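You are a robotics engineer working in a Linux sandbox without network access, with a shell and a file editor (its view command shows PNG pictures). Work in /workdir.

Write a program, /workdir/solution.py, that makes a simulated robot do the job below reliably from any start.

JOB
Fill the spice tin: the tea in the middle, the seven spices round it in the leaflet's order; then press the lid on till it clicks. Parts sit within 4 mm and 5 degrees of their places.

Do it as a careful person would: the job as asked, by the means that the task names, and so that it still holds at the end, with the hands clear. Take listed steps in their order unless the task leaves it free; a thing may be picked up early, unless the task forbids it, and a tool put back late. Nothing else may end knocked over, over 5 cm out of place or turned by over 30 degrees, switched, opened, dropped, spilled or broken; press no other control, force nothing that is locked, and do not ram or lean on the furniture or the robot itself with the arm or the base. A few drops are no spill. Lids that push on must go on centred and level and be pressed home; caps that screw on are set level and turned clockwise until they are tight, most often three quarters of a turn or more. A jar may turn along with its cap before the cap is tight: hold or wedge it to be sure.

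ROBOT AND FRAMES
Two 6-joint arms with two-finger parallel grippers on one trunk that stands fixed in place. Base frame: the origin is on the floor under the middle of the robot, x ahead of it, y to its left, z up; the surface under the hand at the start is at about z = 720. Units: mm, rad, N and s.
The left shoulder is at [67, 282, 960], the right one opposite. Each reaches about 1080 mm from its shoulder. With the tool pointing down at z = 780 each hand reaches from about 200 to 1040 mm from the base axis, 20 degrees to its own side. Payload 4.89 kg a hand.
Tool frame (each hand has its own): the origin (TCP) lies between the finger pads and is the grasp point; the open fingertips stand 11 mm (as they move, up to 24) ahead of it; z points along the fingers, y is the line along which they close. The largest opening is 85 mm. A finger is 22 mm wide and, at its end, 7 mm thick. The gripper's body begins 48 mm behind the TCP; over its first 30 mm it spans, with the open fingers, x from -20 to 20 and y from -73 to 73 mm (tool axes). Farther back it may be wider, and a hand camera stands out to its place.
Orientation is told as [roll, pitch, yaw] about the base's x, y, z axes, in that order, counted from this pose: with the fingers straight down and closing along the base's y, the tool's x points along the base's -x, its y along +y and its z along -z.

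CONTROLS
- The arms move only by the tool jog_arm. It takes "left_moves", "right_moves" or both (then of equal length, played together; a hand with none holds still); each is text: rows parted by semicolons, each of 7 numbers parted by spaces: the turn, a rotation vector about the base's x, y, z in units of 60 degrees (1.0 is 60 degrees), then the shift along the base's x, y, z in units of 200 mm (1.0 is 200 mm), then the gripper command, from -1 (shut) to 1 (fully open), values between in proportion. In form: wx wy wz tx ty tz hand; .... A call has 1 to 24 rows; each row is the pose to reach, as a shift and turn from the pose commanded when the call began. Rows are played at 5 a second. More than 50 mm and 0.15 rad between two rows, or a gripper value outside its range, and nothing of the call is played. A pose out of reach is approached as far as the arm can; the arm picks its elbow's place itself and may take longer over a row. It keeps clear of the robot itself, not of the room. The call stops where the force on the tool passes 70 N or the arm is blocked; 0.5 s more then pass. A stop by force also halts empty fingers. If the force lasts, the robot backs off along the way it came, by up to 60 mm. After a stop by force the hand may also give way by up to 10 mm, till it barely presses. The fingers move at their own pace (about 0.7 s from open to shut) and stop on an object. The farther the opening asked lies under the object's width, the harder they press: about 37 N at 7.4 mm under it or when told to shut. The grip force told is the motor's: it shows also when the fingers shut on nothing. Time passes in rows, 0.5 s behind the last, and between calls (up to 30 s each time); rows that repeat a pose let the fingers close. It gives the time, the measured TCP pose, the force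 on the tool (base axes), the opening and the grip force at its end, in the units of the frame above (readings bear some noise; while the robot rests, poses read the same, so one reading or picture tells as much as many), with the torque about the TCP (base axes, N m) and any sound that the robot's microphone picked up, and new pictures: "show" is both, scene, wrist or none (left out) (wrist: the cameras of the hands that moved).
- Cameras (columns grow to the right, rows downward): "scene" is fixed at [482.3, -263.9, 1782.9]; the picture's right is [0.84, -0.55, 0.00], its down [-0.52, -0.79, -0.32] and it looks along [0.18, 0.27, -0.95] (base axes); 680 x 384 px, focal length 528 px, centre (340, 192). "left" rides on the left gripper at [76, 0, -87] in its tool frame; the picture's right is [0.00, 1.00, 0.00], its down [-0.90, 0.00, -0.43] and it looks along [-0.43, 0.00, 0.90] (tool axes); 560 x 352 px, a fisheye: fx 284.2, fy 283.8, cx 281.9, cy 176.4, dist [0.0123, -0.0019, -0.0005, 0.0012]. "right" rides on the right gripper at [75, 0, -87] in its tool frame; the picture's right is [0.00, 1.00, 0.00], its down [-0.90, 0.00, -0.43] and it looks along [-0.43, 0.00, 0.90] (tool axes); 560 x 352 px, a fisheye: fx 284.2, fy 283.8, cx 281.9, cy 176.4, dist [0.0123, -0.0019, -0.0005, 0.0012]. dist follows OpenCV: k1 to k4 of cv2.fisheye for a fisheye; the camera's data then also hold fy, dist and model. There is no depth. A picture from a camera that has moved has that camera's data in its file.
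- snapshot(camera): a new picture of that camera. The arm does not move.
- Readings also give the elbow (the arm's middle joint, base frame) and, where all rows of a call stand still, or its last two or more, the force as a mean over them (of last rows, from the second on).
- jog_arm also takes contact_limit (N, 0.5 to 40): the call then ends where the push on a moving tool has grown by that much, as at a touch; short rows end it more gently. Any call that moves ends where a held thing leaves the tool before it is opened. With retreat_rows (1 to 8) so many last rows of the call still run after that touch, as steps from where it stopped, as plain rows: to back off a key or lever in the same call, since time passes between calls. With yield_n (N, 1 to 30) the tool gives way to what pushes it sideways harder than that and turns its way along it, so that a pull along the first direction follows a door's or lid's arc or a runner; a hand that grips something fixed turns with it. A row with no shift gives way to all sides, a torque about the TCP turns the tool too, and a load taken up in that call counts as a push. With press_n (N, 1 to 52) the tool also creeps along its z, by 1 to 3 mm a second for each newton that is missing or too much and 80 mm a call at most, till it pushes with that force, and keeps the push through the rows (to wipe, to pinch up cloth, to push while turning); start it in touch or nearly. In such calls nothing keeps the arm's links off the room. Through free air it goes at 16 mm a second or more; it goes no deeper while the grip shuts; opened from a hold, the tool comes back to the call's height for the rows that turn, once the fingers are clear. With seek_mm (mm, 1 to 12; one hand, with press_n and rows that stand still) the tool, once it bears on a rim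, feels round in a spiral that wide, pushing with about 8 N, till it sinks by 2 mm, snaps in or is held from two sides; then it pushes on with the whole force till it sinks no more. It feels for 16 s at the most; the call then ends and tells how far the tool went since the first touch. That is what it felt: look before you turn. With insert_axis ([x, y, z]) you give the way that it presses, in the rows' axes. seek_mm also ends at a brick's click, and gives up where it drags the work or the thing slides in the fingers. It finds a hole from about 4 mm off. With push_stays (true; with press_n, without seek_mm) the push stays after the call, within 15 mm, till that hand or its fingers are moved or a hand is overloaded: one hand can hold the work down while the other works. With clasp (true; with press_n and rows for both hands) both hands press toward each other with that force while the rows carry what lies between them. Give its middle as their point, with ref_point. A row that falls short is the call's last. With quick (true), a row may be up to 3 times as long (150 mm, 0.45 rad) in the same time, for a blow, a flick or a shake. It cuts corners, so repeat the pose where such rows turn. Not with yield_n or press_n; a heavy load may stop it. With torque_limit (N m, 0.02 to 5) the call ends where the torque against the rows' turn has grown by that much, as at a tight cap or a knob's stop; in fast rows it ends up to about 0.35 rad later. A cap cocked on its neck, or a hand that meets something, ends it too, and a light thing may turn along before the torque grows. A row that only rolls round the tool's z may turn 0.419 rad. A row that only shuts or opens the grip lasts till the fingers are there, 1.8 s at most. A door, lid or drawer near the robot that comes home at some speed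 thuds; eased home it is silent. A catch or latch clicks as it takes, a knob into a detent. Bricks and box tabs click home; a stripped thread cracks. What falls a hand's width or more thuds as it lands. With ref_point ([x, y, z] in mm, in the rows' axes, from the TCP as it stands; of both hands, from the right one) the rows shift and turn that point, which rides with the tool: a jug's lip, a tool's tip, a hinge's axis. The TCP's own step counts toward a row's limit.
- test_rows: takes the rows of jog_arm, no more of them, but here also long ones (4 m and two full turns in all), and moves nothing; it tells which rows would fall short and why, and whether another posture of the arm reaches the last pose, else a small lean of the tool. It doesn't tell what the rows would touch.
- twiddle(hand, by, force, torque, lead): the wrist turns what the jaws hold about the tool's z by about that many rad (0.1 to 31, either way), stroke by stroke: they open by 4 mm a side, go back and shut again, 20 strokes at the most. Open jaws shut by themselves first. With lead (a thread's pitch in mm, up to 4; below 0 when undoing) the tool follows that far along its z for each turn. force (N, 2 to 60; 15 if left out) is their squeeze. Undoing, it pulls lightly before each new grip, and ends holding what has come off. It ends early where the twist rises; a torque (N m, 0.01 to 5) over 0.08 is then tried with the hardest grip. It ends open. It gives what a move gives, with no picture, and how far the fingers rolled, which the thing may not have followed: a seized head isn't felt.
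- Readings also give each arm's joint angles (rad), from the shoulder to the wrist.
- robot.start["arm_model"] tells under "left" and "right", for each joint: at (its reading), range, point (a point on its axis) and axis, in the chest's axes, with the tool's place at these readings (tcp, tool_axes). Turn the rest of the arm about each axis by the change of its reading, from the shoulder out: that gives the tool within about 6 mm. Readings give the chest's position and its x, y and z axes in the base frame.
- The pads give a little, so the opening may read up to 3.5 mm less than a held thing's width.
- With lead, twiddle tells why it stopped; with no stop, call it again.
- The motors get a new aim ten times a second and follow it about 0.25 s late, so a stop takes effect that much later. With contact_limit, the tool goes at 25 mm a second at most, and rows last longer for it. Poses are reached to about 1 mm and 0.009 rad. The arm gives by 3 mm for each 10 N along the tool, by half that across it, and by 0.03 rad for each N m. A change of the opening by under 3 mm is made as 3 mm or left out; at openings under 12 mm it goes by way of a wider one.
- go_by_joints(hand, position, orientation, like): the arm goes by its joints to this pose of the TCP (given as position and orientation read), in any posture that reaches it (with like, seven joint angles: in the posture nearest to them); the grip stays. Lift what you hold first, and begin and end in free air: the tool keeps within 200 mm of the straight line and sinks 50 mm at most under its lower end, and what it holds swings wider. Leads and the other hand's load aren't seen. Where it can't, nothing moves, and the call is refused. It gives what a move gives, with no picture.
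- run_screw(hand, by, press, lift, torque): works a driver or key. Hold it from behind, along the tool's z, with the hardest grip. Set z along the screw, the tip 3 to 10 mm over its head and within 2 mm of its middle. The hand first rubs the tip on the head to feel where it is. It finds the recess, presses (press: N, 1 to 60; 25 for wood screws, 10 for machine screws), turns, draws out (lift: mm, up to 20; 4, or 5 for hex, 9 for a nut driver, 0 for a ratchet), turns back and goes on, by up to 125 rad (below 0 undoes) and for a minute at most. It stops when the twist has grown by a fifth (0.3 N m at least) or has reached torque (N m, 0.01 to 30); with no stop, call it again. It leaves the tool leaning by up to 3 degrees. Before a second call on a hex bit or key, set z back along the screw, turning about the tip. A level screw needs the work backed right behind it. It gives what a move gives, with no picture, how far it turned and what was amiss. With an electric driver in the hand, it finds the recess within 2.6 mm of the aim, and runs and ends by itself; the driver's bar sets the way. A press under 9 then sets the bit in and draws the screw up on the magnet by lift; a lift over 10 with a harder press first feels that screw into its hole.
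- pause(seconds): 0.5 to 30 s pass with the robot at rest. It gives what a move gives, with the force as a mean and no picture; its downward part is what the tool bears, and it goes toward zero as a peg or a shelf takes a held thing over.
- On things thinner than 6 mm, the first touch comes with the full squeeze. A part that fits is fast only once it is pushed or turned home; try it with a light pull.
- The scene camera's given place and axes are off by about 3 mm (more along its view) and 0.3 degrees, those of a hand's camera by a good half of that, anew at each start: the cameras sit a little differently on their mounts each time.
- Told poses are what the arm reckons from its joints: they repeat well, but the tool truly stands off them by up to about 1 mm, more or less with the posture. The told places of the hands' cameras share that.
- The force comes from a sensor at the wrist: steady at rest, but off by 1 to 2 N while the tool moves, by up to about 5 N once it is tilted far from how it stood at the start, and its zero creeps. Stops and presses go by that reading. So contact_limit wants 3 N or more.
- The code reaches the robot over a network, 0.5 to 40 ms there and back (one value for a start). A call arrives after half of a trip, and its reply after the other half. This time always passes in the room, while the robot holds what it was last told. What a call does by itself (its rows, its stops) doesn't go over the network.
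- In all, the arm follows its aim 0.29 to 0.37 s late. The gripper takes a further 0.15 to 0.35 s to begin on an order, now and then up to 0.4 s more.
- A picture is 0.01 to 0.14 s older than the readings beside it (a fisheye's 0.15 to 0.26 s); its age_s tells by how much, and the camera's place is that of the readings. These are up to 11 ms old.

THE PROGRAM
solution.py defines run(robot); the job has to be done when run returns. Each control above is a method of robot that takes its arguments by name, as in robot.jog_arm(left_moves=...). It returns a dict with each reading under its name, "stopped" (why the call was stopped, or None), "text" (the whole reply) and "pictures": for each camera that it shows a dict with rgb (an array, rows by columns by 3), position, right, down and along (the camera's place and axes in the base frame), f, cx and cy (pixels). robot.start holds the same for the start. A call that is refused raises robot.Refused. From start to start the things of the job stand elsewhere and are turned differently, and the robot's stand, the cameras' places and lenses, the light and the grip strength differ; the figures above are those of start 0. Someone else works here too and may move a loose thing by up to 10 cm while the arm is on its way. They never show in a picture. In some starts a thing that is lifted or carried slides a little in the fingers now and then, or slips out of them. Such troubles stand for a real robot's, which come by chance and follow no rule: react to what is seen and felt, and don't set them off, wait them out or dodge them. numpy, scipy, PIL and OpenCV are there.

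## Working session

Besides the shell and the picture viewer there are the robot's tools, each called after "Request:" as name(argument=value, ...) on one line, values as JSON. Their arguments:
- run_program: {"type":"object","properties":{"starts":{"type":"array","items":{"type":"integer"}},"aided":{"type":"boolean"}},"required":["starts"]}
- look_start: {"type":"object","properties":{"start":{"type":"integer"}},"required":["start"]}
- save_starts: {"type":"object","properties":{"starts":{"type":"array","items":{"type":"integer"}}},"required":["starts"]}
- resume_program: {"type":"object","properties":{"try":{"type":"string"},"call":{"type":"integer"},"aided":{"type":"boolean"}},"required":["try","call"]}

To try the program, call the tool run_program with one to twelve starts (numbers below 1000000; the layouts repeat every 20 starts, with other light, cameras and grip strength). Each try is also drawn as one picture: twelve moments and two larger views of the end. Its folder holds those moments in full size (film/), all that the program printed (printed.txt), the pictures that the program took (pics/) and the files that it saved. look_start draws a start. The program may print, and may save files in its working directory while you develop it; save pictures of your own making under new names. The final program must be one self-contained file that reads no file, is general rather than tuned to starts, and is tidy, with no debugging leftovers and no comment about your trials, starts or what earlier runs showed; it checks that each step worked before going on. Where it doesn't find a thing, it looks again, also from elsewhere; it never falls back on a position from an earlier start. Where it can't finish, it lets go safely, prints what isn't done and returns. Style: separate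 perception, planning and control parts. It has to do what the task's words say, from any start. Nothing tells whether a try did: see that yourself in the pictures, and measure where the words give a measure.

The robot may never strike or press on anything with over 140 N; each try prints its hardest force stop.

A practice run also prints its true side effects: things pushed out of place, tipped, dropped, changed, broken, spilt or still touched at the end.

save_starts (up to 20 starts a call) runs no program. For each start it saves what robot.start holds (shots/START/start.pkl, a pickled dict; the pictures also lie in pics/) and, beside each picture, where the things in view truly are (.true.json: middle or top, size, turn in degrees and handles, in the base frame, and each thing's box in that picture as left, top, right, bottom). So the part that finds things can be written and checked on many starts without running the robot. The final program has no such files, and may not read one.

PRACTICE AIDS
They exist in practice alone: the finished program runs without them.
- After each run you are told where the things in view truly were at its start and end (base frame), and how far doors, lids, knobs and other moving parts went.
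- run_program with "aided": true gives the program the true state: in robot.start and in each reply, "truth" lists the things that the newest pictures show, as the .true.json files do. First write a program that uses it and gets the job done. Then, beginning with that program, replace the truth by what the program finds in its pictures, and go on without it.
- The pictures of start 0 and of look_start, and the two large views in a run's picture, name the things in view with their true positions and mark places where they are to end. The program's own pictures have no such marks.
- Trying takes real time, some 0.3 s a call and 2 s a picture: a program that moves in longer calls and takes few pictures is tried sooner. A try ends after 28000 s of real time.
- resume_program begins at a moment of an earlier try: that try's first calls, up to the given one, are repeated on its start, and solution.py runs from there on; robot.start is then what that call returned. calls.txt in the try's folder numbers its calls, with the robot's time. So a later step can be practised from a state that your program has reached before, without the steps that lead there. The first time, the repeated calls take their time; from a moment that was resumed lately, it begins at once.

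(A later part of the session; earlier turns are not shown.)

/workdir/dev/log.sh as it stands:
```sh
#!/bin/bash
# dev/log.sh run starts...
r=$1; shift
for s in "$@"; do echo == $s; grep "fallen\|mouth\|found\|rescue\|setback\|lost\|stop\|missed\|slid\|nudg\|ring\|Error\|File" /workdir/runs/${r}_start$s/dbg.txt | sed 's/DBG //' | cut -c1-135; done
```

```bash
cd /workdir; ls; wc -l src/*.py; dev/log.sh 028 27 | head -120
```

```text
__pycache__
dev
pics
runs
shots
solution.py
src
src_before_rescue
start0
  104 src/0_head.py
  602 src/1_perception.py
  357 src/2_planning.py
  124 src/3_control.py
  680 src/4_job.py
 1867 total
== 27
[19] setback: FAKE tea at r 4
[29] fallen tea 0.68 [883.4  14.2 741.6] 3 34
[29] mouth [-0.308, 0.0]
[29] found tea err[-1.5,-0.4,-39.4] 177 False
[29] rescue tea tilt 177 head -22 lean 25 76.0 hold -153 land [ 992. -168.  765.] 142 -55
[33] stop [ 0.1 -0.5 29.5] 76.6 [0.5, 0.1, -0.2] [-0.06, 0.02, -0.08] stopped in row 6 (right hand): the force on the tool changed by a
[33] setback: the fingers met something on their way to the tea
[39] fallen tea 0.64 [882.3  13.7 740.9] 4 27
[39] mouth [-0.199, 0.0]
[39] found tea err[-1.9,-0.9,-40.1] 176 False
[39] rescue tea tilt 176 head -37 lean 25 76.0 hold -153 land [ 992. -168.  765.] 142 -55
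[43] stop [-0.1  0.1 31.8] 76.6 [0.3, -0.2, 1.3] [-0.04, 0.06, -0.04] stopped in row 5 (right hand): the force on the tool changed by a
[43] setback: the fingers met something on their way to the tea
[49] fallen tea 0.65 [882.7  13.8 741. ] 4 23
[49] mouth [-0.205, 0.0]
[49] found tea err[-1.4,-0.7,-39.9] 176 False
[49] rescue tea tilt 176 head -27 lean 15 76.0 hold -163 land [ 991. -168.  767.] 142 -55
[52] stop [ 0.6 -0.1 28.8] 76.6 [0.3, 0.2, 1.7] [-0.03, 0.07, -0.03] stopped in row 6 (right hand): the force on the tool changed by as
[52] setback: the fingers met something on their way to the tea
[58] fallen tea 0.62 [882.3  13.1 742.3] 4 42
[58] mouth [-0.195, 0.0]
[58] found tea err[-1.6,-1.8,-38.6] 176 False
[58] rescue tea tilt 176 head -17 lean 10 69.0 hold -168 land [ 988. -162.  771.] 132 -55
[82] fallen tea 0.98 [ 986.  -165.1  754.5] 89 -45
[82] mouth [0.0, -0.022]
[82] found tea err[13.4,-13.6,-19.3] 89 False
[82] rescue tea tilt 89 head 139 lean -30 76.0 hold -119 land [ 994. -170.  769.] 142 -55
[110] fallen tea 0.8 [1016.2 -186.7  754.3] 89 -39
[110] mouth [0.0, 0.003]
[110] found tea err[16.0,-12.6,-19.5] 89 False
[110] rescue tea tilt 89 head 148 lean -30 76.0 hold -119 land [ 989. -166.  766.] 142 -55
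[138] fallen tea 0.79 [1014.7 -188.2  754.4] 89 -41
[138] mouth [0.0, 0.007]
[138] found tea err[15.0,-12.7,-19.1] 89 False
[138] rescue tea tilt 89 head 148 lean -30 76.0 hold -118 land [ 994. -170.  769.] 142 -55
[166] fallen tea 0.84 [1010.3 -181.2  755.1] 92 148
[166] mouth [0.002, 0.0]
[166] found tea err[17.5,-10.1,-18.4] 88 False
[166] rescue tea tilt 88 head 148 lean -30 76.0 hold -118 land [ 994. -170.  769.] 142 -55
[194] fallen tea 0.77 [1014.  -184.3  754.7] 91 143
[194] mouth [0.004, 0.0]
[194] found tea err[16.1,-11.8,-18.9] 89 False
[194] rescue tea tilt 89 head 148 lean -30 76.0 hold -119 land [ 994. -170.  769.] 142 -55
[212] setback: the tea does not stand up
[223] fallen tea 0.79 [1015.6 -185.9  754.7] 91 141
[223] mouth [0.004, 0.0]
[223] found tea err[15.3,-11.9,-18.9] 89 False
[223] rescue tea tilt 89 head 148 lean -30 76.0 hold -119 land [ 989. -166.  766.] 142 -55
[251] fallen tea 0.82 [1015.  -187.6  754.5] 89 -40
[251] mouth [0.0, 0.006]
[251] found tea err[15.6,-12.8,-19.1] 89 False
[251] rescue tea tilt 89 head 148 lean -30 76.0 hold -119 land [ 994. -170.  769.] 142 -55
[279] fallen tea 0.78 [1015.8 -184.9  754.7] 93 143
[279] mouth [0.002, 0.0]
[279] found tea err[16.9,-12.3,-18.3] 87 False
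[279] rescue tea tilt 87 head 148 lean -30 76.0 hold -117 land [ 990. -166.  766.] 142 -55
[307] fallen tea 0.79 [1016.6 -186.2  754.8] 91 142
[307] mouth [0.002, 0.0]
[307] found tea err[15.6,-11.8,-18.9] 89 False
[307] rescue tea tilt 89 head 148 lean -30 76.0 hold -119 land [ 989. -166.  766.] 142 -55
[335] fallen tea 0.78 [1015.2 -185.4  754.3] 88 -40
[335] mouth [0.0, 0.001]
[335] found tea err[15.7,-12.7,-19.2] 88 False
[335] rescue tea tilt 88 head 148 lean -30 76.0 hold -118 land [ 990. -166.  766.] 142 -55
[363] fallen tea 0.79 [1016. -187.  754.] 89 -40
[363] mouth [0.0, 0.003]
[363] found tea err[15.5,-12.3,-19.7] 89 False
[363] rescue tea tilt 89 head 148 lean -30 76.0 hold -119 land [ 989. -166.  766.] 142 -55
[381] setback: the tea does not stand up
[381] not done (too many setbacks): the lid is not pressed home; pots not in the tin: turmeric, cardamom, saffron, ginger, pepper, rose
```

```bash
cd /workdir; cat src/0_head.py src/2_planning.py
```

```text
"""Fill the spice tin in the leaflet's order and press its lid on.

The right hand does the work with its own camera; the left one keeps out of the way.
Lengths are in mm and angles in rad, in the robot's base frame.
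"""
from dataclasses import dataclass, field, replace
from functools import lru_cache

import cv2
import numpy as np
from scipy.ndimage import gaussian_filter, gaussian_filter1d, maximum_filter
from scipy.optimize import least_squares, linear_sum_assignment, minimize
from scipy.signal import fftconvolve
from scipy.spatial.transform import Rotation

# ======================================================================================
# The parts and the gripper
# ======================================================================================

UP = np.array([0.0, 0.0, 1.0])
TABLE_Z = 720.0


@dataclass(frozen=True)
class Shape:
    """A round part, known by the circles on its top face."""
    edges: tuple   # (radius, how it looks going outward: "ridge", "rise" or "fall")
    top: float     # usual height of that face above the table
    height: float  # of that face above the part's foot
    radius: float  # of the part's outside

    def half_height(self, tilt):
        """How far the part reaches under its middle at this tilt."""
        return self.height / 2 * abs(np.cos(tilt)) + self.radius * abs(np.sin(tilt))


SPICE_POT = Shape(((22.75, "ridge"),), 44.0, 38.0, 23.5)
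TEA_POT = Shape(((28.15, "ridge"),), 44.0, 38.0, 29.0)
TIN = Shape(((83.5, "ridge"),), 46.0, 46.0, 84.5)
LID = Shape(((75.7, "rise"), (87.4, "fall")), 18.0, 12.0, 88.0)

COLOURS = {
    "turmeric": (205, 155, 44), "cardamom": (118, 142, 72), "saffron": (160, 50, 44),
    "ginger": (212, 198, 163), "pepper": (48, 46, 45), "rose": (198, 123, 151),
    "cinnamon": (175, 102, 58), "tea": (78, 57, 48),
}
STEEL = (150, 150, 150)
SPICES = [name for name in COLOURS if name != "tea"]
SHAPES = {**{name: SPICE_POT for name in SPICES}, "tea": TEA_POT, "tin": TIN, "lid": LID}

TIN_INNER_RADIUS = 82.0
TIN_RIM_OVER_POTS = 4.0
RING_RADIUS = 56.3
KNOB_WIDTH = 27.6
KNOB_MIDDLE = 17.5   # above the lid's face
KNOB_TOP = 25.0
LID_OVER_RIM = 3.0   # the shut lid's face above the tin's rim

FULL_OPENING = 85.0
# Cross-sections of a finger and its linkage: (distance from its end, thickness, width).
FINGER_SECTIONS = ((0, 7.0, 22), (6, 12.5, 22), (13, 12.5, 22), (20, 12.5, 22), (31, 14.0, 28),
                   (42, 34.0, 38), (69, 50.0, 40))


def tip_ahead(opening):
    """How far the fingertips stand ahead of the TCP; they swing back as they open."""
    return float(np.interp(opening, [0, 26, 47, 58, 72, 85], [24, 24, 21.5, 19.6, 15.8, 11]))


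def unit(v):
    return np.asarray(v, float) / np.linalg.norm(v)


def direction(angle):
    """Level unit vector(s) at this angle from the base's x."""
    return np.stack([np.cos(angle), np.sin(angle), np.zeros_like(angle)], -1)


def bearing(v):
    return float(np.arctan2(v[1], v[0]))


def wrap(angle):
    return (angle + np.pi) % (2 * np.pi) - np.pi


def apart(a, b):
    """Level distance between two points."""
    return float(np.hypot(a[0] - b[0], a[1] - b[1]))


def at_height(point, z):
    return np.array([point[0], point[1], z], float)


def flat(vectors):
    """The level part of vectors, as complex numbers."""
    return (vectors[..., 0] + 1j * vectors[..., 1]).astype(np.complex64)


def turn(rotvec):
    return Rotation.from_rotvec(rotvec).as_matrix()


# ======================================================================================
# Planning
# ======================================================================================

FINGERS_DOWN = np.diag([-1.0, 1.0, -1.0])
LEANS = np.radians(np.arange(0, 55, 2.5))
SWINGS = np.radians(sorted(np.arange(-110, 111, 5), key=abs))

SPICE_DEPTH = 13.0   # how far the fingers reach down a pot's wall
TEA_DEPTH = 22.0
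APPROACH_PLAYS = ((18.0, 4.0), (11.0, 2.0), (6.0, 0.5))  # (in the opening, round the fingers)
RELEASE_PLAY = 6.0
LEAN_COST = 40.0     # in mm of sinking that a radian of lean is worth
REACH_MARGIN = 12.0  # kept in hand for a part that slides in the fingers
CARRY_GAP = 16.0     # between a carried part's foot and the tin's rim

RESCUE_HEIGHT = 130.0  # of the TCP over the table


@dataclass(frozen=True)
class Pose:
    """A pose of the tool. The camera looks along the heading; the fingers lean that way."""
    position: np.ndarray
    heading: float
    lean: float = 0.0

    @property
    def axes(self):
        return turn(self.heading * UP) @ turn([0, -self.lean, 0]) @ FINGERS_DOWN

    def at(self, z):
        return replace(self, position=at_height(self.position, z))

    def raised(self, rise):
        return replace(self, position=self.position + rise * UP)

    def resembles(self, other):
        return (apart(self.position, other.position) < 25.0
                and abs(self.heading - other.heading) + abs(self.lean - other.lean) < 0.25)

    def toward(self, other, share):
        return Pose(self.position + share * (other.position - self.position),
                    self.heading + share * (other.heading - self.heading),
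                    self.lean + share * (other.lean - self.lean))


@dataclass(frozen=True)
class Hold:
    """How a part lies in the fingers."""
    shape: Shape
    offset: np.ndarray  # the centre of its face, in the tool's frame
    lean: float         # the tool's lean at which it is upright
    width: float

    @classmethod
    def planned(cls, shape, lean, depth):
        """Pots are taken by their top `depth`, the lid by its knob."""
        up = Pose(np.zeros(3), 0.0, lean).axes.T @ UP
        if shape is LID:
            pad = tip_ahead(KNOB_WIDTH) - 9.0
            return cls(shape, pad * UP - KNOB_MIDDLE * up, lean, KNOB_WIDTH)
        width = 2 * shape.radius
        return cls(shape, tip_ahead(width) * UP + depth * up, lean, width)

    def pose_for(self, centre, heading):
        """The tool's pose that has the part upright, its face at this centre."""
        axes = Pose(centre, heading, self.lean).axes
        return Pose(centre - axes @ self.offset, heading, self.lean)

    def circle_in(self, view):
        up = Pose(np.zeros(3), 0.0, self.lean).axes.T @ UP
        return Circle(self.shape, view.tcp + view.tool @ self.offset, view.tool @ up)

    def as_seen(self, tcp, tool, circle):
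        up = tool.T @ circle.normal
        return replace(self, offset=tool.T @ (circle.centre - tcp),
                       lean=float(np.arctan2(-up[0], -up[2])))


class Reach:
    """Which poses an arm attains with its elbow still bent, from the robot's arm model."""
    SPARE = 15.0

    def __init__(self, start, side):
        model, chest = start["arm_model"][side], np.array(start["chest axes"])
        points = start["chest position"] + np.array(model["point"] + [model["tcp"]]) @ chest
        axes = np.array(model["axis"]) @ chest
        across = axes[1]
        wrist = points[6] + axes[6] * ((points[5] - points[6]) @ axes[6])

        def length(a, b):
            return np.linalg.norm(np.cross(b - a, across))

        self.base = at_height(points[0], points[1][2])
        self.span = length(points[1], points[3]) + length(points[3], points[4]) - self.SPARE
        self.link = length(points[4], wrist)
        self.sidestep = (wrist - self.base) @ across
        self.tool = np.linalg.norm(points[7] - wrist)

    def attains(self, pose, margin=0.0):
        fingers = pose.axes[:, 2]
        wrist = pose.position - self.tool * fingers - self.base
        out = np.hypot(wrist[0], wrist[1])
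        if out < 2 * abs(self.sidestep):
            return False
        azimuth = bearing(wrist) - np.arcsin(self.sidestep / out)
        end = wrist - self.link * unit(np.cross(fingers, direction(azimuth + np.pi / 2)))
        return bool(np.hypot(end @ direction(azimuth), end[2]) < self.span - margin
                    and abs(pose.heading - azimuth) < np.radians(155))

    def outward(self, point):
        return bearing(point - self.base)

    def drawn_in(self, pose):
        """The pose, drawn back toward the arm's base as far as it takes to attain it."""
        inward = -direction(self.outward(pose.position))
        poses = (replace(pose, position=pose.position + back * inward)
                 for back in np.arange(0.0, 300.0, 10.0))
        return next(filter(self.attains, poses), pose)

    def detour(self, start, target):
        """The poses to pass through where the straight way would be out of reach."""
        poses = [start.toward(target, share) for share in np.linspace(0, 1, 7)[1:-1]]
        return [] if all(map(self.attains, poses)) else [self.drawn_in(pose) for pose in poses]

    def viewpoint(self, point, height, heading, ahead=0.0):
        """A pose with the TCP over (and `ahead` of) the point, or else as near as can be."""
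        for back in np.arange(0.0, 500.0, 10.0):
            position = (point + height * UP + ahead * direction(heading)
                        - back * direction(self.outward(point)))
            pose = Pose(position, heading, min(0.5, 0.6 * back / (height + 87)))
            if self.attains(pose):
                return pose
        return None


@lru_cache(maxsize=None)
def finger_points(width, play):
    """Points on both fingers, in the tool's frame, as they open by `play` from this width."""
    return np.array([(x, side * y, tip_ahead(width) - back)
                     for back, thickness, breadth in FINGER_SECTIONS
                     for x in np.linspace(-breadth / 2, breadth / 2, 7)
                     for y in np.linspace(width / 2, (width + play) / 2 + thickness, 5)
                     for side in (-1, 1)])


def headroom(pose, width, play, others, margin):
    """How much higher the fingers must be to stay above the other parts."""
    points = pose.position + finger_points(width, play) @ pose.axes.T
    rise = 0.0
    for other in others:
        out = np.abs(flat(points - other.centre))
        over = out < other.shape.radius + margin
        if other.shape is TIN:
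            over &= out > TIN_INNER_RADIUS - margin
        if over.any():
            rise = max(rise, other.centre[2] + 1.5 - points[over, 2].min())
    return rise


@dataclass(frozen=True)
class Release:
    """Where to let a part go: the tool's pose, and how far the part then has to sink."""
    pose: Pose
    sink: float
    cost: float


def plan_release(reach, hold, seat, others, facing, margin=0.0):
    """The heading at which the held part gets nearest to its seat; None if out of reach."""
    best = None
    for swing in SWINGS:
        heading = facing + swing
        pose = hold.pose_for(seat, heading)
        sink = 0.0 if hold.shape is LID else headroom(pose, hold.width, RELEASE_PLAY, others, 2.5)
        pose, cost = pose.raised(sink), sink + abs(swing)
        above = pose.raised(hold.shape.height + CARRY_GAP + TIN_RIM_OVER_POTS - sink)
        if ((best is None or cost < best.cost) and reach.attains(pose, margin)
                and reach.attains(above, margin)):
            best = Release(pose, sink, cost)
    return best


@dataclass(frozen=True)
class Grasp:
    hold: Hold
    pose: Pose
    opening: float


def plan_grasp(reach, part, others, facing, hold):
    """A way to take the part in this hold with the fingers clear of the others, or None."""
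    for swing in SWINGS:
        for play, margin in APPROACH_PLAYS:
            pose = hold.pose_for(part.centre, facing + swing)
            if (reach.attains(pose) and reach.attains(pose.raised(65.0))
                    and headroom(pose, hold.width, play, others, margin) == 0):
                return Grasp(hold, pose, hold.width + play)
    return None


def plan_transfer(reach, part, seat, others, facing):
    """The grasp, of one lean for taking and setting down, that seats the part most gently."""
    deepest = TEA_DEPTH if part.shape is TEA_POT else SPICE_DEPTH
    for depth in (deepest, 0.7 * deepest, 4.0):
        best, least = None, np.inf
        for lean in LEANS:
            if LEAN_COST * lean >= least:
                break
            hold = Hold.planned(part.shape, lean, depth)
            release = plan_release(reach, hold, seat, others, facing, REACH_MARGIN)
            if release and release.cost + LEAN_COST * lean < least:
                grasp = plan_grasp(reach, part, others, facing, hold)
                if grasp:
                    best, least = grasp, release.cost + LEAN_COST * lean
        if best:
            return best
    return None


def landing_lean(shape, lean):
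    """The nearest lean at which the wrist and its camera keep clear while setting down."""
    return float(np.clip(lean, np.radians(-55), np.radians(40 if shape is LID else 30)))


def askew_grasps(part, outward):
    """Ways to take a part however it lies: (cost, pose, width), the cheapest first.

    The cost is mostly the tilt that will be left once the wrist has turned as far as it may.
    """
    shape, grasps = part.shape, []
    for swing in np.radians(np.arange(-150, 151, 5)):
        heading = outward + swing
        skew = abs(part.normal @ direction(heading + np.pi / 2))
        tilt = np.arctan2(part.normal @ direction(heading), part.normal[2])
        for lean in np.radians(np.arange(-30, 41 if shape is LID else 26, 5)):
            fingers = Pose(part.centre, heading, lean).axes[:, 2]
            across = fingers - part.normal * (fingers @ part.normal)
            cost = (abs(tilt + lean - landing_lean(shape, tilt + lean)) + 2 * skew
                    + 0.1 * abs(lean) + 0.02 * abs(swing))
            tips = []
            if shape is LID and skew < 0.06 and abs(tilt + lean) < 0.7:
                knob = part.centre + KNOB_MIDDLE * part.normal
                tips = [(cost, knob + 9.0 * fingers, KNOB_WIDTH)]
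            elif shape is not LID and skew < 0.2:
                tips = [(cost + extra, part.middle + along * part.normal + past * across,
                         2 * shape.radius)
                        for along, past, extra in ((7, 8, 0.0), (0, 8, 0.1), (7, 4, 0.2),
                                                   (-7, 8, 0.2), (13, 6, 0.3), (-13, 6, 0.4))]
            elif shape is not LID and skew > 0.99:
                tips = [(np.pi + abs(lean) - skew, part.middle + 2.0 * fingers, shape.height)]
            grasps += [(price, Pose(tip - tip_ahead(width) * fingers, heading, lean), width)
                       for price, tip, width in tips]
    return sorted(grasps, key=lambda grasp: grasp[0])


def plan_landing(reach, part, grasp, spots, others, facing):
    """Where and how to set a part down to have it most nearly upright: (pose, tilt) or None."""
    axes = grasp.pose.axes
    middle, normal = axes.T @ (part.middle - grasp.pose.position), axes.T @ part.normal
    ideal = landing_lean(part.shape, grasp.hold.lean)
    for lean in ideal - np.sign(ideal) * np.arange(0.0, abs(ideal) + 1e-6, 0.1):
        for spot in spots:
            for swing in np.radians(sorted(np.arange(-170, 181, 10), key=abs)):
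                heading = facing + swing
                if np.sin(lean) * np.cos(swing) < -0.2:  # the wrist would lean toward the leaflet
                    continue
                axes = Pose(spot, heading, lean).axes
                tilt = float(np.arccos(np.clip(axes[2] @ normal, -1, 1)))
                pose = Pose(spot + part.shape.half_height(tilt) * UP - axes @ middle, heading, lean)
                if (reach.attains(pose) and reach.attains(pose.at(spot[2] + RESCUE_HEIGHT))
                        and headroom(pose, grasp.hold.width, RELEASE_PLAY, others, 4.0) == 0):
                    return pose, tilt
    return None


def plan_rescue(reach, part, spots, others, facing, failed):
    """How to take a part that lies askew and stand it on a free spot: (grasp, pose) or None."""
    best, least, tried = None, np.inf, 0
    for cost, pose, width in askew_grasps(part, reach.outward(part.centre)):
        if cost >= least or best and tried > 30:
            break
        if (not reach.attains(pose) or not reach.attains(pose.at(spots[0][2] + RESCUE_HEIGHT))
                or any(pose.resembles(other) for other in failed)):
            continue
        plays = [play for play, margin in APPROACH_PLAYS[:2]
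                 if headroom(pose, width, play, others, margin) == 0]
        if not plays:
            continue
        tried += 1
        hold = Hold(part.shape, np.zeros(3), pose.lean, width)
        if width != part.shape.height:
            hold = hold.as_seen(pose.position, pose.axes, part)
        grasp = Grasp(hold, pose, width + plays[0])
        landing = plan_landing(reach, part, grasp, spots, others, facing)
        if landing:
            cost += abs(landing[0].lean - landing_lean(part.shape, hold.lean))
            cost += 0.15 * (plays[0] < APPROACH_PLAYS[0][0])
            if cost < least:
                best, least = (grasp, landing[0]), cost
    return best


def plan_press(reach, points):
    """The most upright poses that put the fingertips on these points in turn, or None."""
    for lean in LEANS:
        first = Pose(points[0], reach.outward(points[0]), lean)
        poses = [replace(first, position=point - tip_ahead(0) * first.axes[:, 2])
                 for point in points]
        if all(reach.attains(pose.raised(40.0)) for pose in poses):
            return poses
    return None


def plan_slide(pot, seat, tin, pots):
    """The way to its seat for a pot on the tin's floor; spices go round the free side."""
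    if pot.shape is TEA_POT:
        return [pot.centre, seat]
    start = bearing(pot.centre - tin.centre)
    short = wrap(bearing(seat - tin.centre) - start)
    bearings = np.array([bearing(other.centre - tin.centre) for other in pots
                         if other.shape is SPICE_POT])

    def in_the_way(sweep):
        return ((np.sign(sweep) * (bearings - start)) % (2 * np.pi) < abs(sweep)).sum()

    sweep = min(short, short - 2 * np.pi * np.sign(short), key=in_the_way)
    angles = start + np.linspace(0, sweep, int(abs(sweep) / 0.25) + 2)[1:-1]
    return [pot.centre, *at_height(tin.centre, seat[2]) + RING_RADIUS * direction(angles), seat]


def plan_nudge(part, others):
    """A stroke across the top of a hemmed-in pot that rolls or draws it toward more room."""
    shifts = 15.0 * direction(np.linspace(0, 2 * np.pi, 24, endpoint=False))
    crowding = np.zeros(len(shifts))
    for other in others:
        gaps = np.abs(flat(part.middle + shifts - other.centre)) - other.shape.radius
        crowding += np.exp(-(np.abs(gaps) if other.shape is TIN else gaps) / 12.0)
    top = part.middle + part.shape.half_height(part.tilt) * UP
    return [top - 0.4 * shifts[crowding.argmin()], top + 1.6 * shifts[crowding.argmin()]]


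def clearance(centres, radius, tin, pots):
    """The least gap between pots at these centres and the tin's wall or the pots in it."""
    gaps = [TIN_INNER_RADIUS - radius - np.abs(flat(centres - tin.centre))]
    gaps += [np.abs(flat(centres - pot.centre)) - radius - pot.shape.radius for pot in pots]
    return np.min(gaps, axis=0)


def roomiest(seat, radius, tin, pots):
    """The point near the seat that keeps best clear of the wall and the other pots."""
    steps = np.arange(-2.5, 2.6, 0.25)
    shifts = np.array([(x, y, 0.0) for x in steps for y in steps])
    gaps = np.minimum(clearance(seat + shifts, radius, tin, pots), 1.8)
    return seat + shifts[np.argmax(gaps - 0.15 * np.linalg.norm(shifts, axis=1))]
```

```bash
cd /workdir; cat src/4_job.py
```

```text
# ======================================================================================
# The job
# ======================================================================================

HIGH = 310.0        # over the table: clear of all that stands on it
TOUR_HEIGHT = 185.0
LOOK_HEIGHT = 95.0  # of the TCP over the part that is looked at
CARRY_STEP = 28.0
TOUCH = 4.0
SEAT_TOLERANCE = 3.0
SLIDE_OPENING = 20.0
PRESS_HOME = 25.0
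PRESS_LIMIT = 50.0
ATTEMPTS = 6


class Job:
    def __init__(self, robot):
        self.robot = robot
        self.hand = Hand(robot, "right")
        self.reach = Reach(robot.start, "right")
        self.table_z = TABLE_Z
        self.calibrated = False
        self.facing = None
        self.bearings = {}
        self.ring_turn = 0.0   # of the ring of spices from the leaflet's, as with a moved tin
        self.parts = {}        # where each part was last seen
        self.homes = {}        # where the parts stood when first taken
        self.astray = set()    # the parts that fell, or may not be standing
        self.failed_grasps = []
        self.tin_known = False
        self.held = None
        self.hold = None
        self.resting_pose = None  # where the held part can be put down again
        self.view = None

    # ---- moving and looking ----------------------------------------------------------

    def travel(self, target, opening=FULL_OPENING, **options):
        """Go through free air: gently with a part in the hand, else with this opening."""
        opening, step = (None, CARRY_STEP) if self.held else (opening, 45.0)
        for pose in self.reach.detour(self.hand.pose, target):
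            self.hand.move(pose, opening, step)
        self.hand.move(target, opening, step, **options)

    def rise_to(self, z):
        """Go straight up to this height, drawing back where the arm would not reach."""
        if self.hand.pose.position[2] < z - 2:
            self.hand.move(self.reach.drawn_in(self.hand.pose.at(z)),
                           step=CARRY_STEP if self.held else 45.0)

    def look(self, pose, opening=FULL_OPENING):
        """Go there, come to rest and take a picture."""
        if pose is None:
            raise Setback("there is no place to look from")
        self.travel(pose, opening, rest=3, look=True)
        self.view = self.hand.view()
        return self.view

    def look_from_high(self, point):
        self.rise_to(self.table_z + HIGH)
        return self.look(self.reach.viewpoint(at_height(point, self.table_z), HIGH,
                                              self.reach.outward(point)))

    def look_from_near(self, circle, swing=0.0):
        heading = self.reach.outward(circle.centre) if self.facing is None else self.facing
        rim = at_height(circle.centre, max(circle.centre[2], self.table_z + SPICE_POT.top))
        return self.look(self.reach.viewpoint(rim, LOOK_HEIGHT, heading + swing))

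    def survey_points(self, near):
        """Points to look down on: round the last known place, then all over the arm's range."""
        if near is not None:
            yield near
        for out, angles in ((720, (35, 60, 10)), (560, (65, 35, 5)), (850, (15, 35, 55, -10))):
            for angle in angles:
                yield self.reach.base + out * direction(np.radians(angle))

    def note(self, view, names):
        """Record those of the named parts that the view shows clearly; returns their names."""
        found = {}
        spots = sightings(view, names, self.table_z)
        for name in names:
            for _, _, centre in [spot for spot in spots if spot[1] == name][:3]:
                circle = recognise(view, name, Circle(SHAPES[name], centre), z_slack=8.0,
                                   reach=5 * view.pixel_size(centre), least_seen=0.5)
                if circle and abs(circle.centre[2] - centre[2]) < 12 and self.fits(name, circle):
                    found[name] = levelled(view, circle, self.levels(name, circle))
                    break
        self.parts.update(found)
        return list(found), spots

    def over_tin(self, circle):
        return "tin" in self.parts and apart(circle.centre, self.parts["tin"].centre) < 70

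    def levels(self, name, circle):
        """The heights that a part's face has when it stands flat where it is."""
        if name in COLOURS and self.over_tin(circle):
            return [self.table_z + TIN.top - TIN_RIM_OVER_POTS]
        if name == "lid" and self.over_tin(circle):
            return [self.table_z + TIN.top + LID_OVER_RIM]
        return [self.table_z + circle.shape.top, self.table_z + circle.shape.height]

    def fits(self, name, circle):
        """Tell the tin from the lid: the empty tin is grey within, and they stand apart."""
        if name == "tin" and not self.pots_inside():
            return np.abs(colour_features(circle.colour)[:2]).sum() < 0.035
        return name != "lid" or not self.over_tin(circle)

    def search(self, name):
        """Find a part whose place is not known well, from more and more places."""
        if self.view and self.view.origin[2] < self.table_z + HIGH and self.note(
                self.view, [name])[0]:
            return self.parts[name]
        last = self.parts.get(name)
        inspected = []
        for point in self.survey_points(last.centre if last else None):
            found, spots = self.note(self.look_from_high(point), [name])
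            if found and apart(self.parts[name].centre, self.view.origin) < 150:
                return self.parts[name]
            leads = [self.parts[name].centre] if found else [
                centre for score, _, centre in spots[:2] if score > 0.6]
            for lead in leads:
                if all(apart(lead, other) > 30 for other in inspected):
                    inspected.append(lead)
                    if self.note(self.look_from_high(lead), [name])[0]:
                        return self.parts[name]
        if last and name != "tin" and self.bearings:
            self.astray.add(name)
        raise Setback(f"the {name} is nowhere to be seen")

    def remeasure(self, view, name, **slacks):
        """Trace a part where it was last seen; None if it is no longer there."""
        last = self.parts[name]
        circle = recognise(view, name, Circle(last.shape, last.centre), **slacks)
        if circle is None:
            return None
        if self.calibrated:
            circle = levelled(view, circle, self.levels(name, circle))
        self.parts[name] = circle
        return circle

    def locate(self, name):
        """Stand over a part and measure it."""
        if name not in self.parts:
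            self.search(name)
        for _ in range(4):
            view = self.look_from_near(self.parts[name])
            if self.remeasure(view, name, reach=9.0, least_seen=0.5):
                return self.parts[name]
            print(f"the {name} is not where it was; looking for it")
            self.search(name)
        raise Setback(f"the {name} could not be measured")

    def tour(self, site):
        """Views of a site on the table from all round."""
        self.rise_to(self.table_z + TOUR_HEIGHT)
        views = []
        for swing in np.linspace(-2.4, 2.4, 7):
            heading = self.reach.outward(site) + swing
            place = site + TOUR_HEIGHT * UP - 55.0 * direction(heading)
            poses = [Pose(place, heading, lean) for lean in (0.3, 0.15, 0.0, 0.45)]
            views += [self.look(pose) for pose in list(filter(self.reach.attains, poses))[:1]]
        return views

    def fall_sites(self, name):
        """Where a fallen part may be: where it fell, or along the row of the tin and trays."""
        fell, sites = self.parts[name].centre, []
        row = [circle.centre - nearer * direction(self.facing) for nearer in (0.0, 120.0)
               for circle in (self.parts["tin"], *self.homes.values())]
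        for point in sorted([fell, *row], key=lambda point: apart(point, fell)):
            if all(apart(point, site) > 100 for site in sites):
                sites.append(at_height(point, self.table_z))
        return sites

    def find_astray(self, name):
        """Find a part that may lie anyhow."""
        def look_closely(guess, reach):
            return recognise(self.look_from_near(guess), name, guess, reach=reach, z_slack=6.0,
                             tilt_slack=0.25, least_seen=0.5)

        def look_round(site):
            views = self.tour(site)
            if len(views) < 3:
                return None
            return find_fallen(views, name, site, self.others(name), at_height(last.normal, 0.0))

        last = self.parts[name]
        part = look_closely(Circle(last.shape, last.centre), 9.0)
        if part and self.stands_flat(name, part):
            return part
        self.note(self.view, [other for other in COLOURS if other != name])
        for site in self.fall_sites(name):
            part = look_round(site)
            if part and apart(part.middle, site) > 80:
                part = look_round(at_height(part.middle, self.table_z))
            if part:
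                return part.tilt < 0.7 and look_closely(part, 4.0) or part
        return self.search(name)

    def stands_flat(self, name, circle):
        """Whether the part stands on a tray, the table or the tin's floor, or the lid is on."""
        height = min(abs(circle.centre[2] - level) for level in self.levels(name, circle))
        if name == "lid" and self.over_tin(circle):
            return (height < 5.0 and circle.tilt < 0.05
                    and apart(circle.centre, self.seat("lid")) < 4.0)
        return height < 4.0 and circle.tilt < 0.13

    # ---- getting ready ---------------------------------------------------------------

    def park_other_arm(self):
        other = Hand(self.robot, "left")
        base = Reach(self.robot.start, "left").base
        other.move(other.pose.at(self.table_z + HIGH + 120))
        other.move(Pose(at_height(base + 415 * direction(0.35), self.table_z + HIGH + 220), 0.2))

    def calibrate(self):
        """Look at the spice pots from several sides to learn how the camera sits."""
        self.note(self.look_from_high(next(self.survey_points(None))), list(SHAPES))
        if sum(name in self.parts for name in SPICES) < 4:
            for name in SPICES:
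                if name not in self.parts:
                    self.search(name)
                    self.note(self.view, SPICES)
        middle = np.median([self.parts[n].centre for n in SPICES if n in self.parts], axis=0)
        outward = self.reach.outward(middle)
        self.look_from_high(middle)
        self.note(self.view, SPICES)
        observations = []
        for swing, height, lean in ((0.0, 160, 0.0), (-1.3, 130, 0.0), (0.0, 120, 0.4),
                                    (1.3, 130, 0.0)):
            pose = self.reach.viewpoint(middle, height, outward + swing, ahead=15 - 110 * lean)
            view = self.look(pose and replace(pose, lean=max(lean, pose.lean)))
            lost = [name for name in SPICES if name not in self.parts
                    or not self.remeasure(view, name, reach=8.0, least_seen=0.5)]
            if not observations:
                lost = set(lost) - set(self.note(view, lost)[0])
            observations += [(view, name, self.parts[name]) for name in SPICES if name not in lost]
        if len({id(view) for view, _, _ in observations}) < 4 or len(observations) < 12:
            self.parts.clear()
            raise Setback("too few pots were seen to calibrate the camera")
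        mount, rim_z, misfit = fit_mount(observations)
        if misfit > 0.35:
            raise Setback("the pots' pictures do not agree")
        self.hand.mount, self.table_z, self.calibrated = mount, rim_z - SPICE_POT.top, True
        print("DBG mount", mount[:3].round(2), np.degrees(mount[3:]).round(2), round(rim_z, 2), round(misfit, 3), len(observations))

    def read_leaflet(self):
        """Read the order from two places; the leaflet stands beyond the tin."""
        if "tin" not in self.parts:
            self.search("tin")
        tin = at_height(self.parts["tin"].centre, self.table_z + HIGH + 20)
        back = self.reach.outward(tin)
        self.rise_to(tin[2])
        readings = []
        for side, swing, lean in ((80, -0.1, 0.7), (-60, 0.3, 0.7), (10, 0.1, 0.7), (140, 0.1, 0.6),
                                  (-120, 0.0, 0.6), (0, 0.8, 0.6), (0, -0.8, 0.6)):
            place = tin + 20 * direction(back) + side * direction(back + np.pi / 2)
            pose = Pose(place, back + swing, lean)
            view = self.look(pose) if self.reach.attains(pose) else None
            rays = view and read_diagram(view)
            if not rays:
                continue
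            for earlier in readings:
                layout = (apart(earlier[0].origin, view.origin) > 50
                          and lay_out_diagram(earlier, (view, rays)))
                if layout:
                    self.bearings, self.facing = layout
                    print("the leaflet's order, clockwise:", ", ".join(self.spice_order()))
                    return
            readings.append((view, rays))
        self.parts.pop("tin")
        raise Setback("the leaflet could not be read")

    def spice_order(self):
        """Clockwise from the top of the leaflet's diagram."""
        return sorted(SPICES, key=lambda name: (self.facing - self.bearings[name]) % (2 * np.pi))

    # ---- the tin and what is in it ---------------------------------------------------

    def pots_inside(self):
        return [name for name in COLOURS if name in self.parts and name not in self.astray
                and name != self.held and self.over_tin(self.parts[name])]

    def seat(self, name):
        """Where the centre of this part's face belongs."""
        tin = self.parts["tin"].centre
        if name == "lid":
            return tin + LID_OVER_RIM * UP
        floor = tin - TIN_RIM_OVER_POTS * UP
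        if name == "tea":
            return floor
        return floor + RING_RADIUS * direction(self.bearings[name] + self.ring_turn)

    def others(self, name):
        return [circle for other, circle in self.parts.items() if other != name]

    def inspect_tin(self):
        """Measure the tin and the pots in it from above."""
        inside, before = self.pots_inside(), self.parts["tin"].centre
        tin = self.locate("tin")
        for name in inside:
            self.parts[name] = replace(self.parts[name],
                                       centre=self.parts[name].centre + tin.centre - before)
        lost = set(inside)
        for swing in (0.0, 0.9, -0.9):
            view = self.look_from_near(tin, swing) if swing else self.view
            lost = {name for name in lost if not self.remeasure(view, name, reach=4.0, z_slack=3.0)}
            lost -= set(self.note(view, list(lost))[0])
            if not lost:
                break
            print("DBG lost", lost)
        lost |= {name for name in inside if not self.stands_flat(name, self.parts[name])}
< truncated lines 313-377 >
...ew)
        circle = trace_held(view, expected)
        if circle is None:
            raise Setback(f"the {name} is not seen in the fingers")
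        print("DBG hold", name, dbg(self, name, circle.centre), (view.tool.T @ (circle.centre - expected.centre)).round(1), round(np.degrees(self.hold.as_seen(view.tcp, view.tool, circle).lean - self.hold.lean), 1), round(np.degrees(np.arcsin((view.tool.T @ circle.normal)[1])), 1), round(circle.support, 2), round(circle.seen, 2), self.hand.opening)
        seen = self.hold.as_seen(view.tcp, view.tool, steadied(view, circle, expected))
        if abs(seen.lean - self.hold.lean) < (0.015 if name == "lid" else 0.035):
            seen = replace(seen, lean=self.hold.lean)
        self.hold = seen
        if name != "lid":
            view.hide(circle.corners())

    def follow_tin(self, view):
        """Correct the places of the tin and its pots by those of them that are in sight."""
        names, shifts, weights = ["tin"] + self.pots_inside(), [], []
        for name in names:
            last = self.parts[name]
            circle = trace(view, Circle(last.shape, last.centre), reach=4.0, z_slack=3.0,
                           least_seen=0.3)
            if circle and (name == "tin" or colour_gap(circle.colour, name) < 2 * COLOUR_LIMIT):
                shifts.append(levelled(view, circle, [last.centre[2]]).centre - last.centre)
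                weights.append(circle.seen ** 2)
        if not shifts or np.ptp(shifts, axis=0).max() > 4.0:
            raise Setback("the tin is not where it was")
        shift = at_height(np.average(shifts, axis=0, weights=weights), 0.0)
        print("DBG tin", shift.round(1), len(shifts), np.ptp(shifts, axis=0).round(1), dbg(self, "tin", self.parts["tin"].centre + shift))
        for name in names:
            self.parts[name] = replace(self.parts[name], centre=self.parts[name].centre + shift)

    def plan_setting_down(self, name):
        seat = self.seat(name)
        if name != "lid":
            pots = [self.parts[other] for other in self.pots_inside()]
            seat = roomiest(seat, self.hold.shape.radius, self.parts["tin"], pots)
        release = plan_release(self.reach, self.hold, seat, self.others(name), self.facing)
        if release is None:
            raise Setback(f"the {name}'s place is out of reach")
        return self.carry_pose(seat, release.pose.heading), release

    def hover(self, name):
        """Bring the held part over its place, by what the camera shows there."""
        pose, _ = self.plan_setting_down(name)
        for _ in range(4):
            view = self.look(pose)
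            self.check_hold(name, view)
            self.follow_tin(view)
            last, (pose, release) = pose, self.plan_setting_down(name)
            if apart(pose.position, last.position) < 4.0 and abs(pose.heading - last.heading) < 0.2:
                self.hand.move(pose, rest=1)
                return release
        raise Setback(f"the {name} could not be brought over its place")

    def lower(self, name, release, play):
        """Lower the held part; True once it is within `play` of where it is to be let go."""
        target = release.pose if release.sink else release.pose.raised(-1.5)
        self.hand.move(target, step=4.0, touch=TOUCH, rest=1)
        short = self.hand.position[2] - release.pose.position[2]
        print("DBG lower", name, "sink", round(release.sink, 1), "short", round(short, 1), "head", round(np.degrees(release.pose.heading)), (self.hand.position - release.pose.position).round(1))
        return short < play

    def set_down(self, name, play):
        for _ in range(3):
            release = self.hover(name)
            top = self.hand.pose
            if self.lower(name, release, play):
                self.parts[name] = Circle(SHAPES[name], self.seat(name))
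                self.let_go()
                return
            print(f"the {name} met something on its way down")
            self.hand.move(top, step=15.0)
        raise Setback(f"the {name} does not go into its place")

    def let_go(self):
        self.hand.grip(self.hold.width + RELEASE_PLAY)
        self.held = self.hold = None
        self.hand.move(self.hand.pose.raised(30.0), step=15.0)

    def put_down(self):
        """Set the held part down by touch: at its resting pose, or else right where it is."""
        landing, self.resting_pose = self.resting_pose, None
        if landing is None:
            self.mark_astray()
            landing = self.hand.pose.at(self.table_z + 35.0)
            above = self.hand.pose
        else:
            self.rise_to(landing.position[2] + 65.0)
            above = landing.at(self.hand.pose.position[2])
            self.travel(self.upright(above))
            self.travel(above)
        self.hand.move(landing.raised(-8.0), step=4.0, touch=TOUCH)
        self.let_go()
        self.hand.move(above)
        self.hand.move(self.upright(above))

    def upright(self, pose):
        """The pose without a backward lean, in which the wrist keeps over the hand."""
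        return self.reach.drawn_in(replace(pose, lean=max(pose.lean, 0.0)))

    def touch_down(self, pose, opening):
        """Bring the fingertips down on what lies at the pose; returns the force before."""
        self.travel(pose.raised(25.0), opening, rest=3)
        unloaded = self.hand.upward_force
        if self.hand.move(pose.raised(-8.0), step=2.5, touch=TOUCH):
            raise Setback("nothing was felt under the fingertips")
        return unloaded

    def stroke(self, way):
        """Press lightly on the top of a pot and draw it along a way."""
        poses = plan_press(self.reach, way)
        if poses is None:
            raise Setback("a pot is out of reach")
        self.tin_known = False
        self.touch_down(poses[0], SLIDE_OPENING)
        z = self.hand.pose.position[2] - 1.0
        for pose in poses:
            self.hand.move(pose.at(z), step=4.0, loaded=True)
        self.hand.move(poses[-1].at(z + 30.0), step=10.0)

    # ---- putting things right --------------------------------------------------------

    def mark_astray(self):
        """Note that the part that was held is somewhere under the hand."""
        part = Circle(self.hold.shape, self.hand.position + self.hand.axes @ self.hold.offset)
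        z = self.levels(self.held, part)[0]
        self.parts[self.held] = replace(part, centre=at_height(part.centre, z))
        self.astray.add(self.held)

    def recover(self):
        """After a setback: hold nothing, note what fell, and rise clear."""
        self.tin_known = False
        if self.held:
            self.hand.grip(0.0)
            if self.holding():
                self.put_down()
            else:
                self.mark_astray()
                self.held = self.hold = None
        self.rise_to(self.table_z + SPICE_POT.top + LOOK_HEIGHT)

    def stand_up(self, name):
        """Take a part that lies askew and set it down, turned upright, where a part stood."""
        part, others = self.parts[name], self.others(name)
        spots = [home.foot for home in self.homes.values()
                 if home.shape.radius >= part.shape.radius and all(
                     apart(home.centre, other.centre) > part.shape.radius + other.shape.radius
                     for other in others)]
        spots.sort(key=lambda spot: apart(spot, part.centre))
        plan = spots and plan_rescue(self.reach, part, spots, others, self.facing,
                                     self.failed_grasps)
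        if not plan:
            self.failed_grasps.clear()
            if name == "lid":
                raise Setback("no way to take the lid as it lies was found")
            print(f"there is no room for the fingers beside the {name}; nudging it")
            self.stroke(plan_nudge(part, others))
            return
        grasp, landing = plan
        print("DBG rescue", name, "tilt", round(np.degrees(part.tilt)), "head", round(np.degrees(grasp.pose.heading)), "lean", round(np.degrees(grasp.pose.lean)), grasp.opening, "hold", round(np.degrees(grasp.hold.lean)), "land", landing.position.round(), round(np.degrees(landing.heading)), round(np.degrees(landing.lean)))
        above = grasp.pose.at(max(self.table_z + RESCUE_HEIGHT, grasp.pose.position[2] + 40.0))
        self.failed_grasps.append(grasp.pose)
        self.rise_to(above.position[2] + 20.0)
        self.travel(above, grasp.opening, rest=3)
        self.take(name, grasp, play=6.0)
        self.failed_grasps.clear()
        self.resting_pose = landing
        spot = min(spots, key=lambda spot: apart(spot, landing.position))
        self.parts[name] = Circle(part.shape, spot + part.shape.height * UP,
                                  landing.axes @ grasp.pose.axes.T @ part.normal)
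        self.hand.move(above, step=15.0)
        self.put_down()

    def retrieve(self):
        """Find the parts that went astray and stand them up."""
        for name in sorted(self.astray):
            for _ in range(6):
                part = self.parts[name] = self.find_astray(name)
                print("DBG found", name, dbg(self, name, part.centre), round(np.degrees(part.tilt)), self.stands_flat(name, part))
                if self.stands_flat(name, part):
                    break
                print(f"the {name} lies askew; standing it up")
                self.stand_up(name)
            else:
                raise Setback(f"the {name} does not stand up")
            self.astray.remove(name)

    def tidy_tin(self):
        """See to it that every pot in the tin is in its place, the tea first."""
        for _ in range(10):
            if not self.tin_known:
                self.inspect_tin()
            off = [name for name in self.pots_inside() if self.off_seat(name) > SEAT_TOLERANCE]
            if not off:
                return
            name = "tea" if "tea" in off else max(off, key=self.off_seat)
            print(f"the {name} is {self.off_seat(name):.0f} mm off its place; sliding it there")
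            pots = [self.parts[other] for other in self.pots_inside() if other != name]
            self.stroke(plan_slide(self.parts[name], self.seat(name), self.parts["tin"], pots))
            self.parts[name] = Circle(SHAPES[name], self.seat(name))
        raise Setback("the pots do not stay in their places")

    # ---- the steps -------------------------------------------------------------------

    def put_in(self, name):
        self.retrieve()
        self.tidy_tin()
        if name not in self.pots_inside():
            self.pick(name)
            self.set_down(name, play=3.0)
            self.inspect_tin()
            print("DBG seated", name, (self.parts[name].centre - self.seat(name)).round(2), round(self.parts[name].support, 2), dbg(self, name, self.parts[name].centre), "tin", dbg(self, "tin", self.parts["tin"].centre))
            self.tidy_tin()
        if name not in self.pots_inside():
            raise Setback(f"the {name} is not in the tin")
        print(f"the {name} is in")

    def check_lid(self):
        """Measure the lid on the tin; it has to lie centred and level."""
        guess = Circle(LID, self.seat("lid"))
        lid = trace(self.look_from_near(guess), guess, reach=9.0, tilt_slack=0.1, least_seen=0.5)
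        print("DBG lid", lid and ((lid.centre - self.seat("lid")).round(2), round(np.degrees(lid.tilt), 1), round(lid.support, 2), dbg(self, "lid", lid.centre)))
        if lid is None or not self.stands_flat("lid", lid):
            self.astray.add("lid")
            raise Setback("the lid does not lie centred and level on the tin")
        self.parts["lid"] = levelled(self.view, lid, self.levels("lid", lid))

    def press_lid(self):
        poses = plan_press(self.reach, [self.parts["lid"].centre + KNOB_TOP * UP])
        if poses is None:
            raise Setback("the lid's knob is out of reach")
        unloaded = self.touch_down(poses[0], 0.0)
        touched = self.hand.pose
        for depth in np.arange(2.0, 30.0, 2.0):
            self.hand.move(touched.raised(-depth), rest=2, loaded=True)
            force = self.hand.upward_force - unloaded
            print("DBG press", depth, round(force, 1), (self.hand.position - poses[0].position).round(1))
            if force > (PRESS_HOME if self.hand.clicks else PRESS_LIMIT):
                break
        self.hand.move(poses[0].raised(40.0), step=10.0)

    def shut_tin(self):
        self.retrieve()
        if "lid" not in self.parts or not self.over_tin(self.parts["lid"]):
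            self.tidy_tin()
            if len(self.pots_inside()) < len(COLOURS):
                raise Setback("a pot is missing from the tin")
            print("DBG ring", {n: round(self.off_seat(n), 1) for n in self.pots_inside()})
            self.pick("lid")
            self.hand.clicks = 0
            self.set_down("lid", play=5.0)
        self.check_lid()
        self.press_lid()
        if not self.hand.clicks:
            self.stand_up("lid")
            raise Setback("the lid did not click")
        self.check_lid()

    def withdraw(self):
        self.recover()
        self.rise_to(self.table_z + HIGH)

    def attempt(self, step, *arguments):
        """Do a step, again after each setback."""
        for count in range(ATTEMPTS):
            try:
                if count:
                    self.recover()
                return step(*arguments)
            except Setback as setback:
                print(f"setback: {setback}")
        raise Setback("too many setbacks")

    def do(self):
        self.attempt(self.park_other_arm)
        self.attempt(self.calibrate)
        self.attempt(self.read_leaflet)
        for name in ["tea"] + self.spice_order():
            self.attempt(self.put_in, name)
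        self.attempt(self.shut_tin)


def dbg(job, name, centre):  # DBG
    names = {"tin": "spice tin", "tea": "tea leaf pot", "lid": "window lid", "rose": "rose petal pot"}  # DBG
    truth = job.hand.reply.get("truth") or []  # DBG
    truth = truth.get("things", []) if isinstance(truth, dict) else truth  # DBG
    for thing in truth:  # DBG
        if thing["name"] == names.get(name, name + " pot"):  # DBG
            up = {"tin": 23, "lid": -6}.get(name, 19)  # DBG
            return "err" + str((centre - np.array(thing["centre"]) - up * UP).round(1).tolist()).replace(" ", "")  # DBG
    return str(centre.round(1).tolist()).replace(" ", "")  # DBG
# DBG
# DBG
def run(robot):
    job = Job(robot)
    try:
        job.do()
        print("done: the tin is filled and its lid has clicked home")
    except Setback as setback:
        missing = [name for name in COLOURS if name not in job.pots_inside()]
        print(f"not done ({setback}): the lid is not pressed home;",
              f"pots not in the tin: {', '.join(missing) or 'none'}")
    try:
        job.attempt(job.withdraw)
    except Setback:
        print("the hand could not be drawn clear")
```

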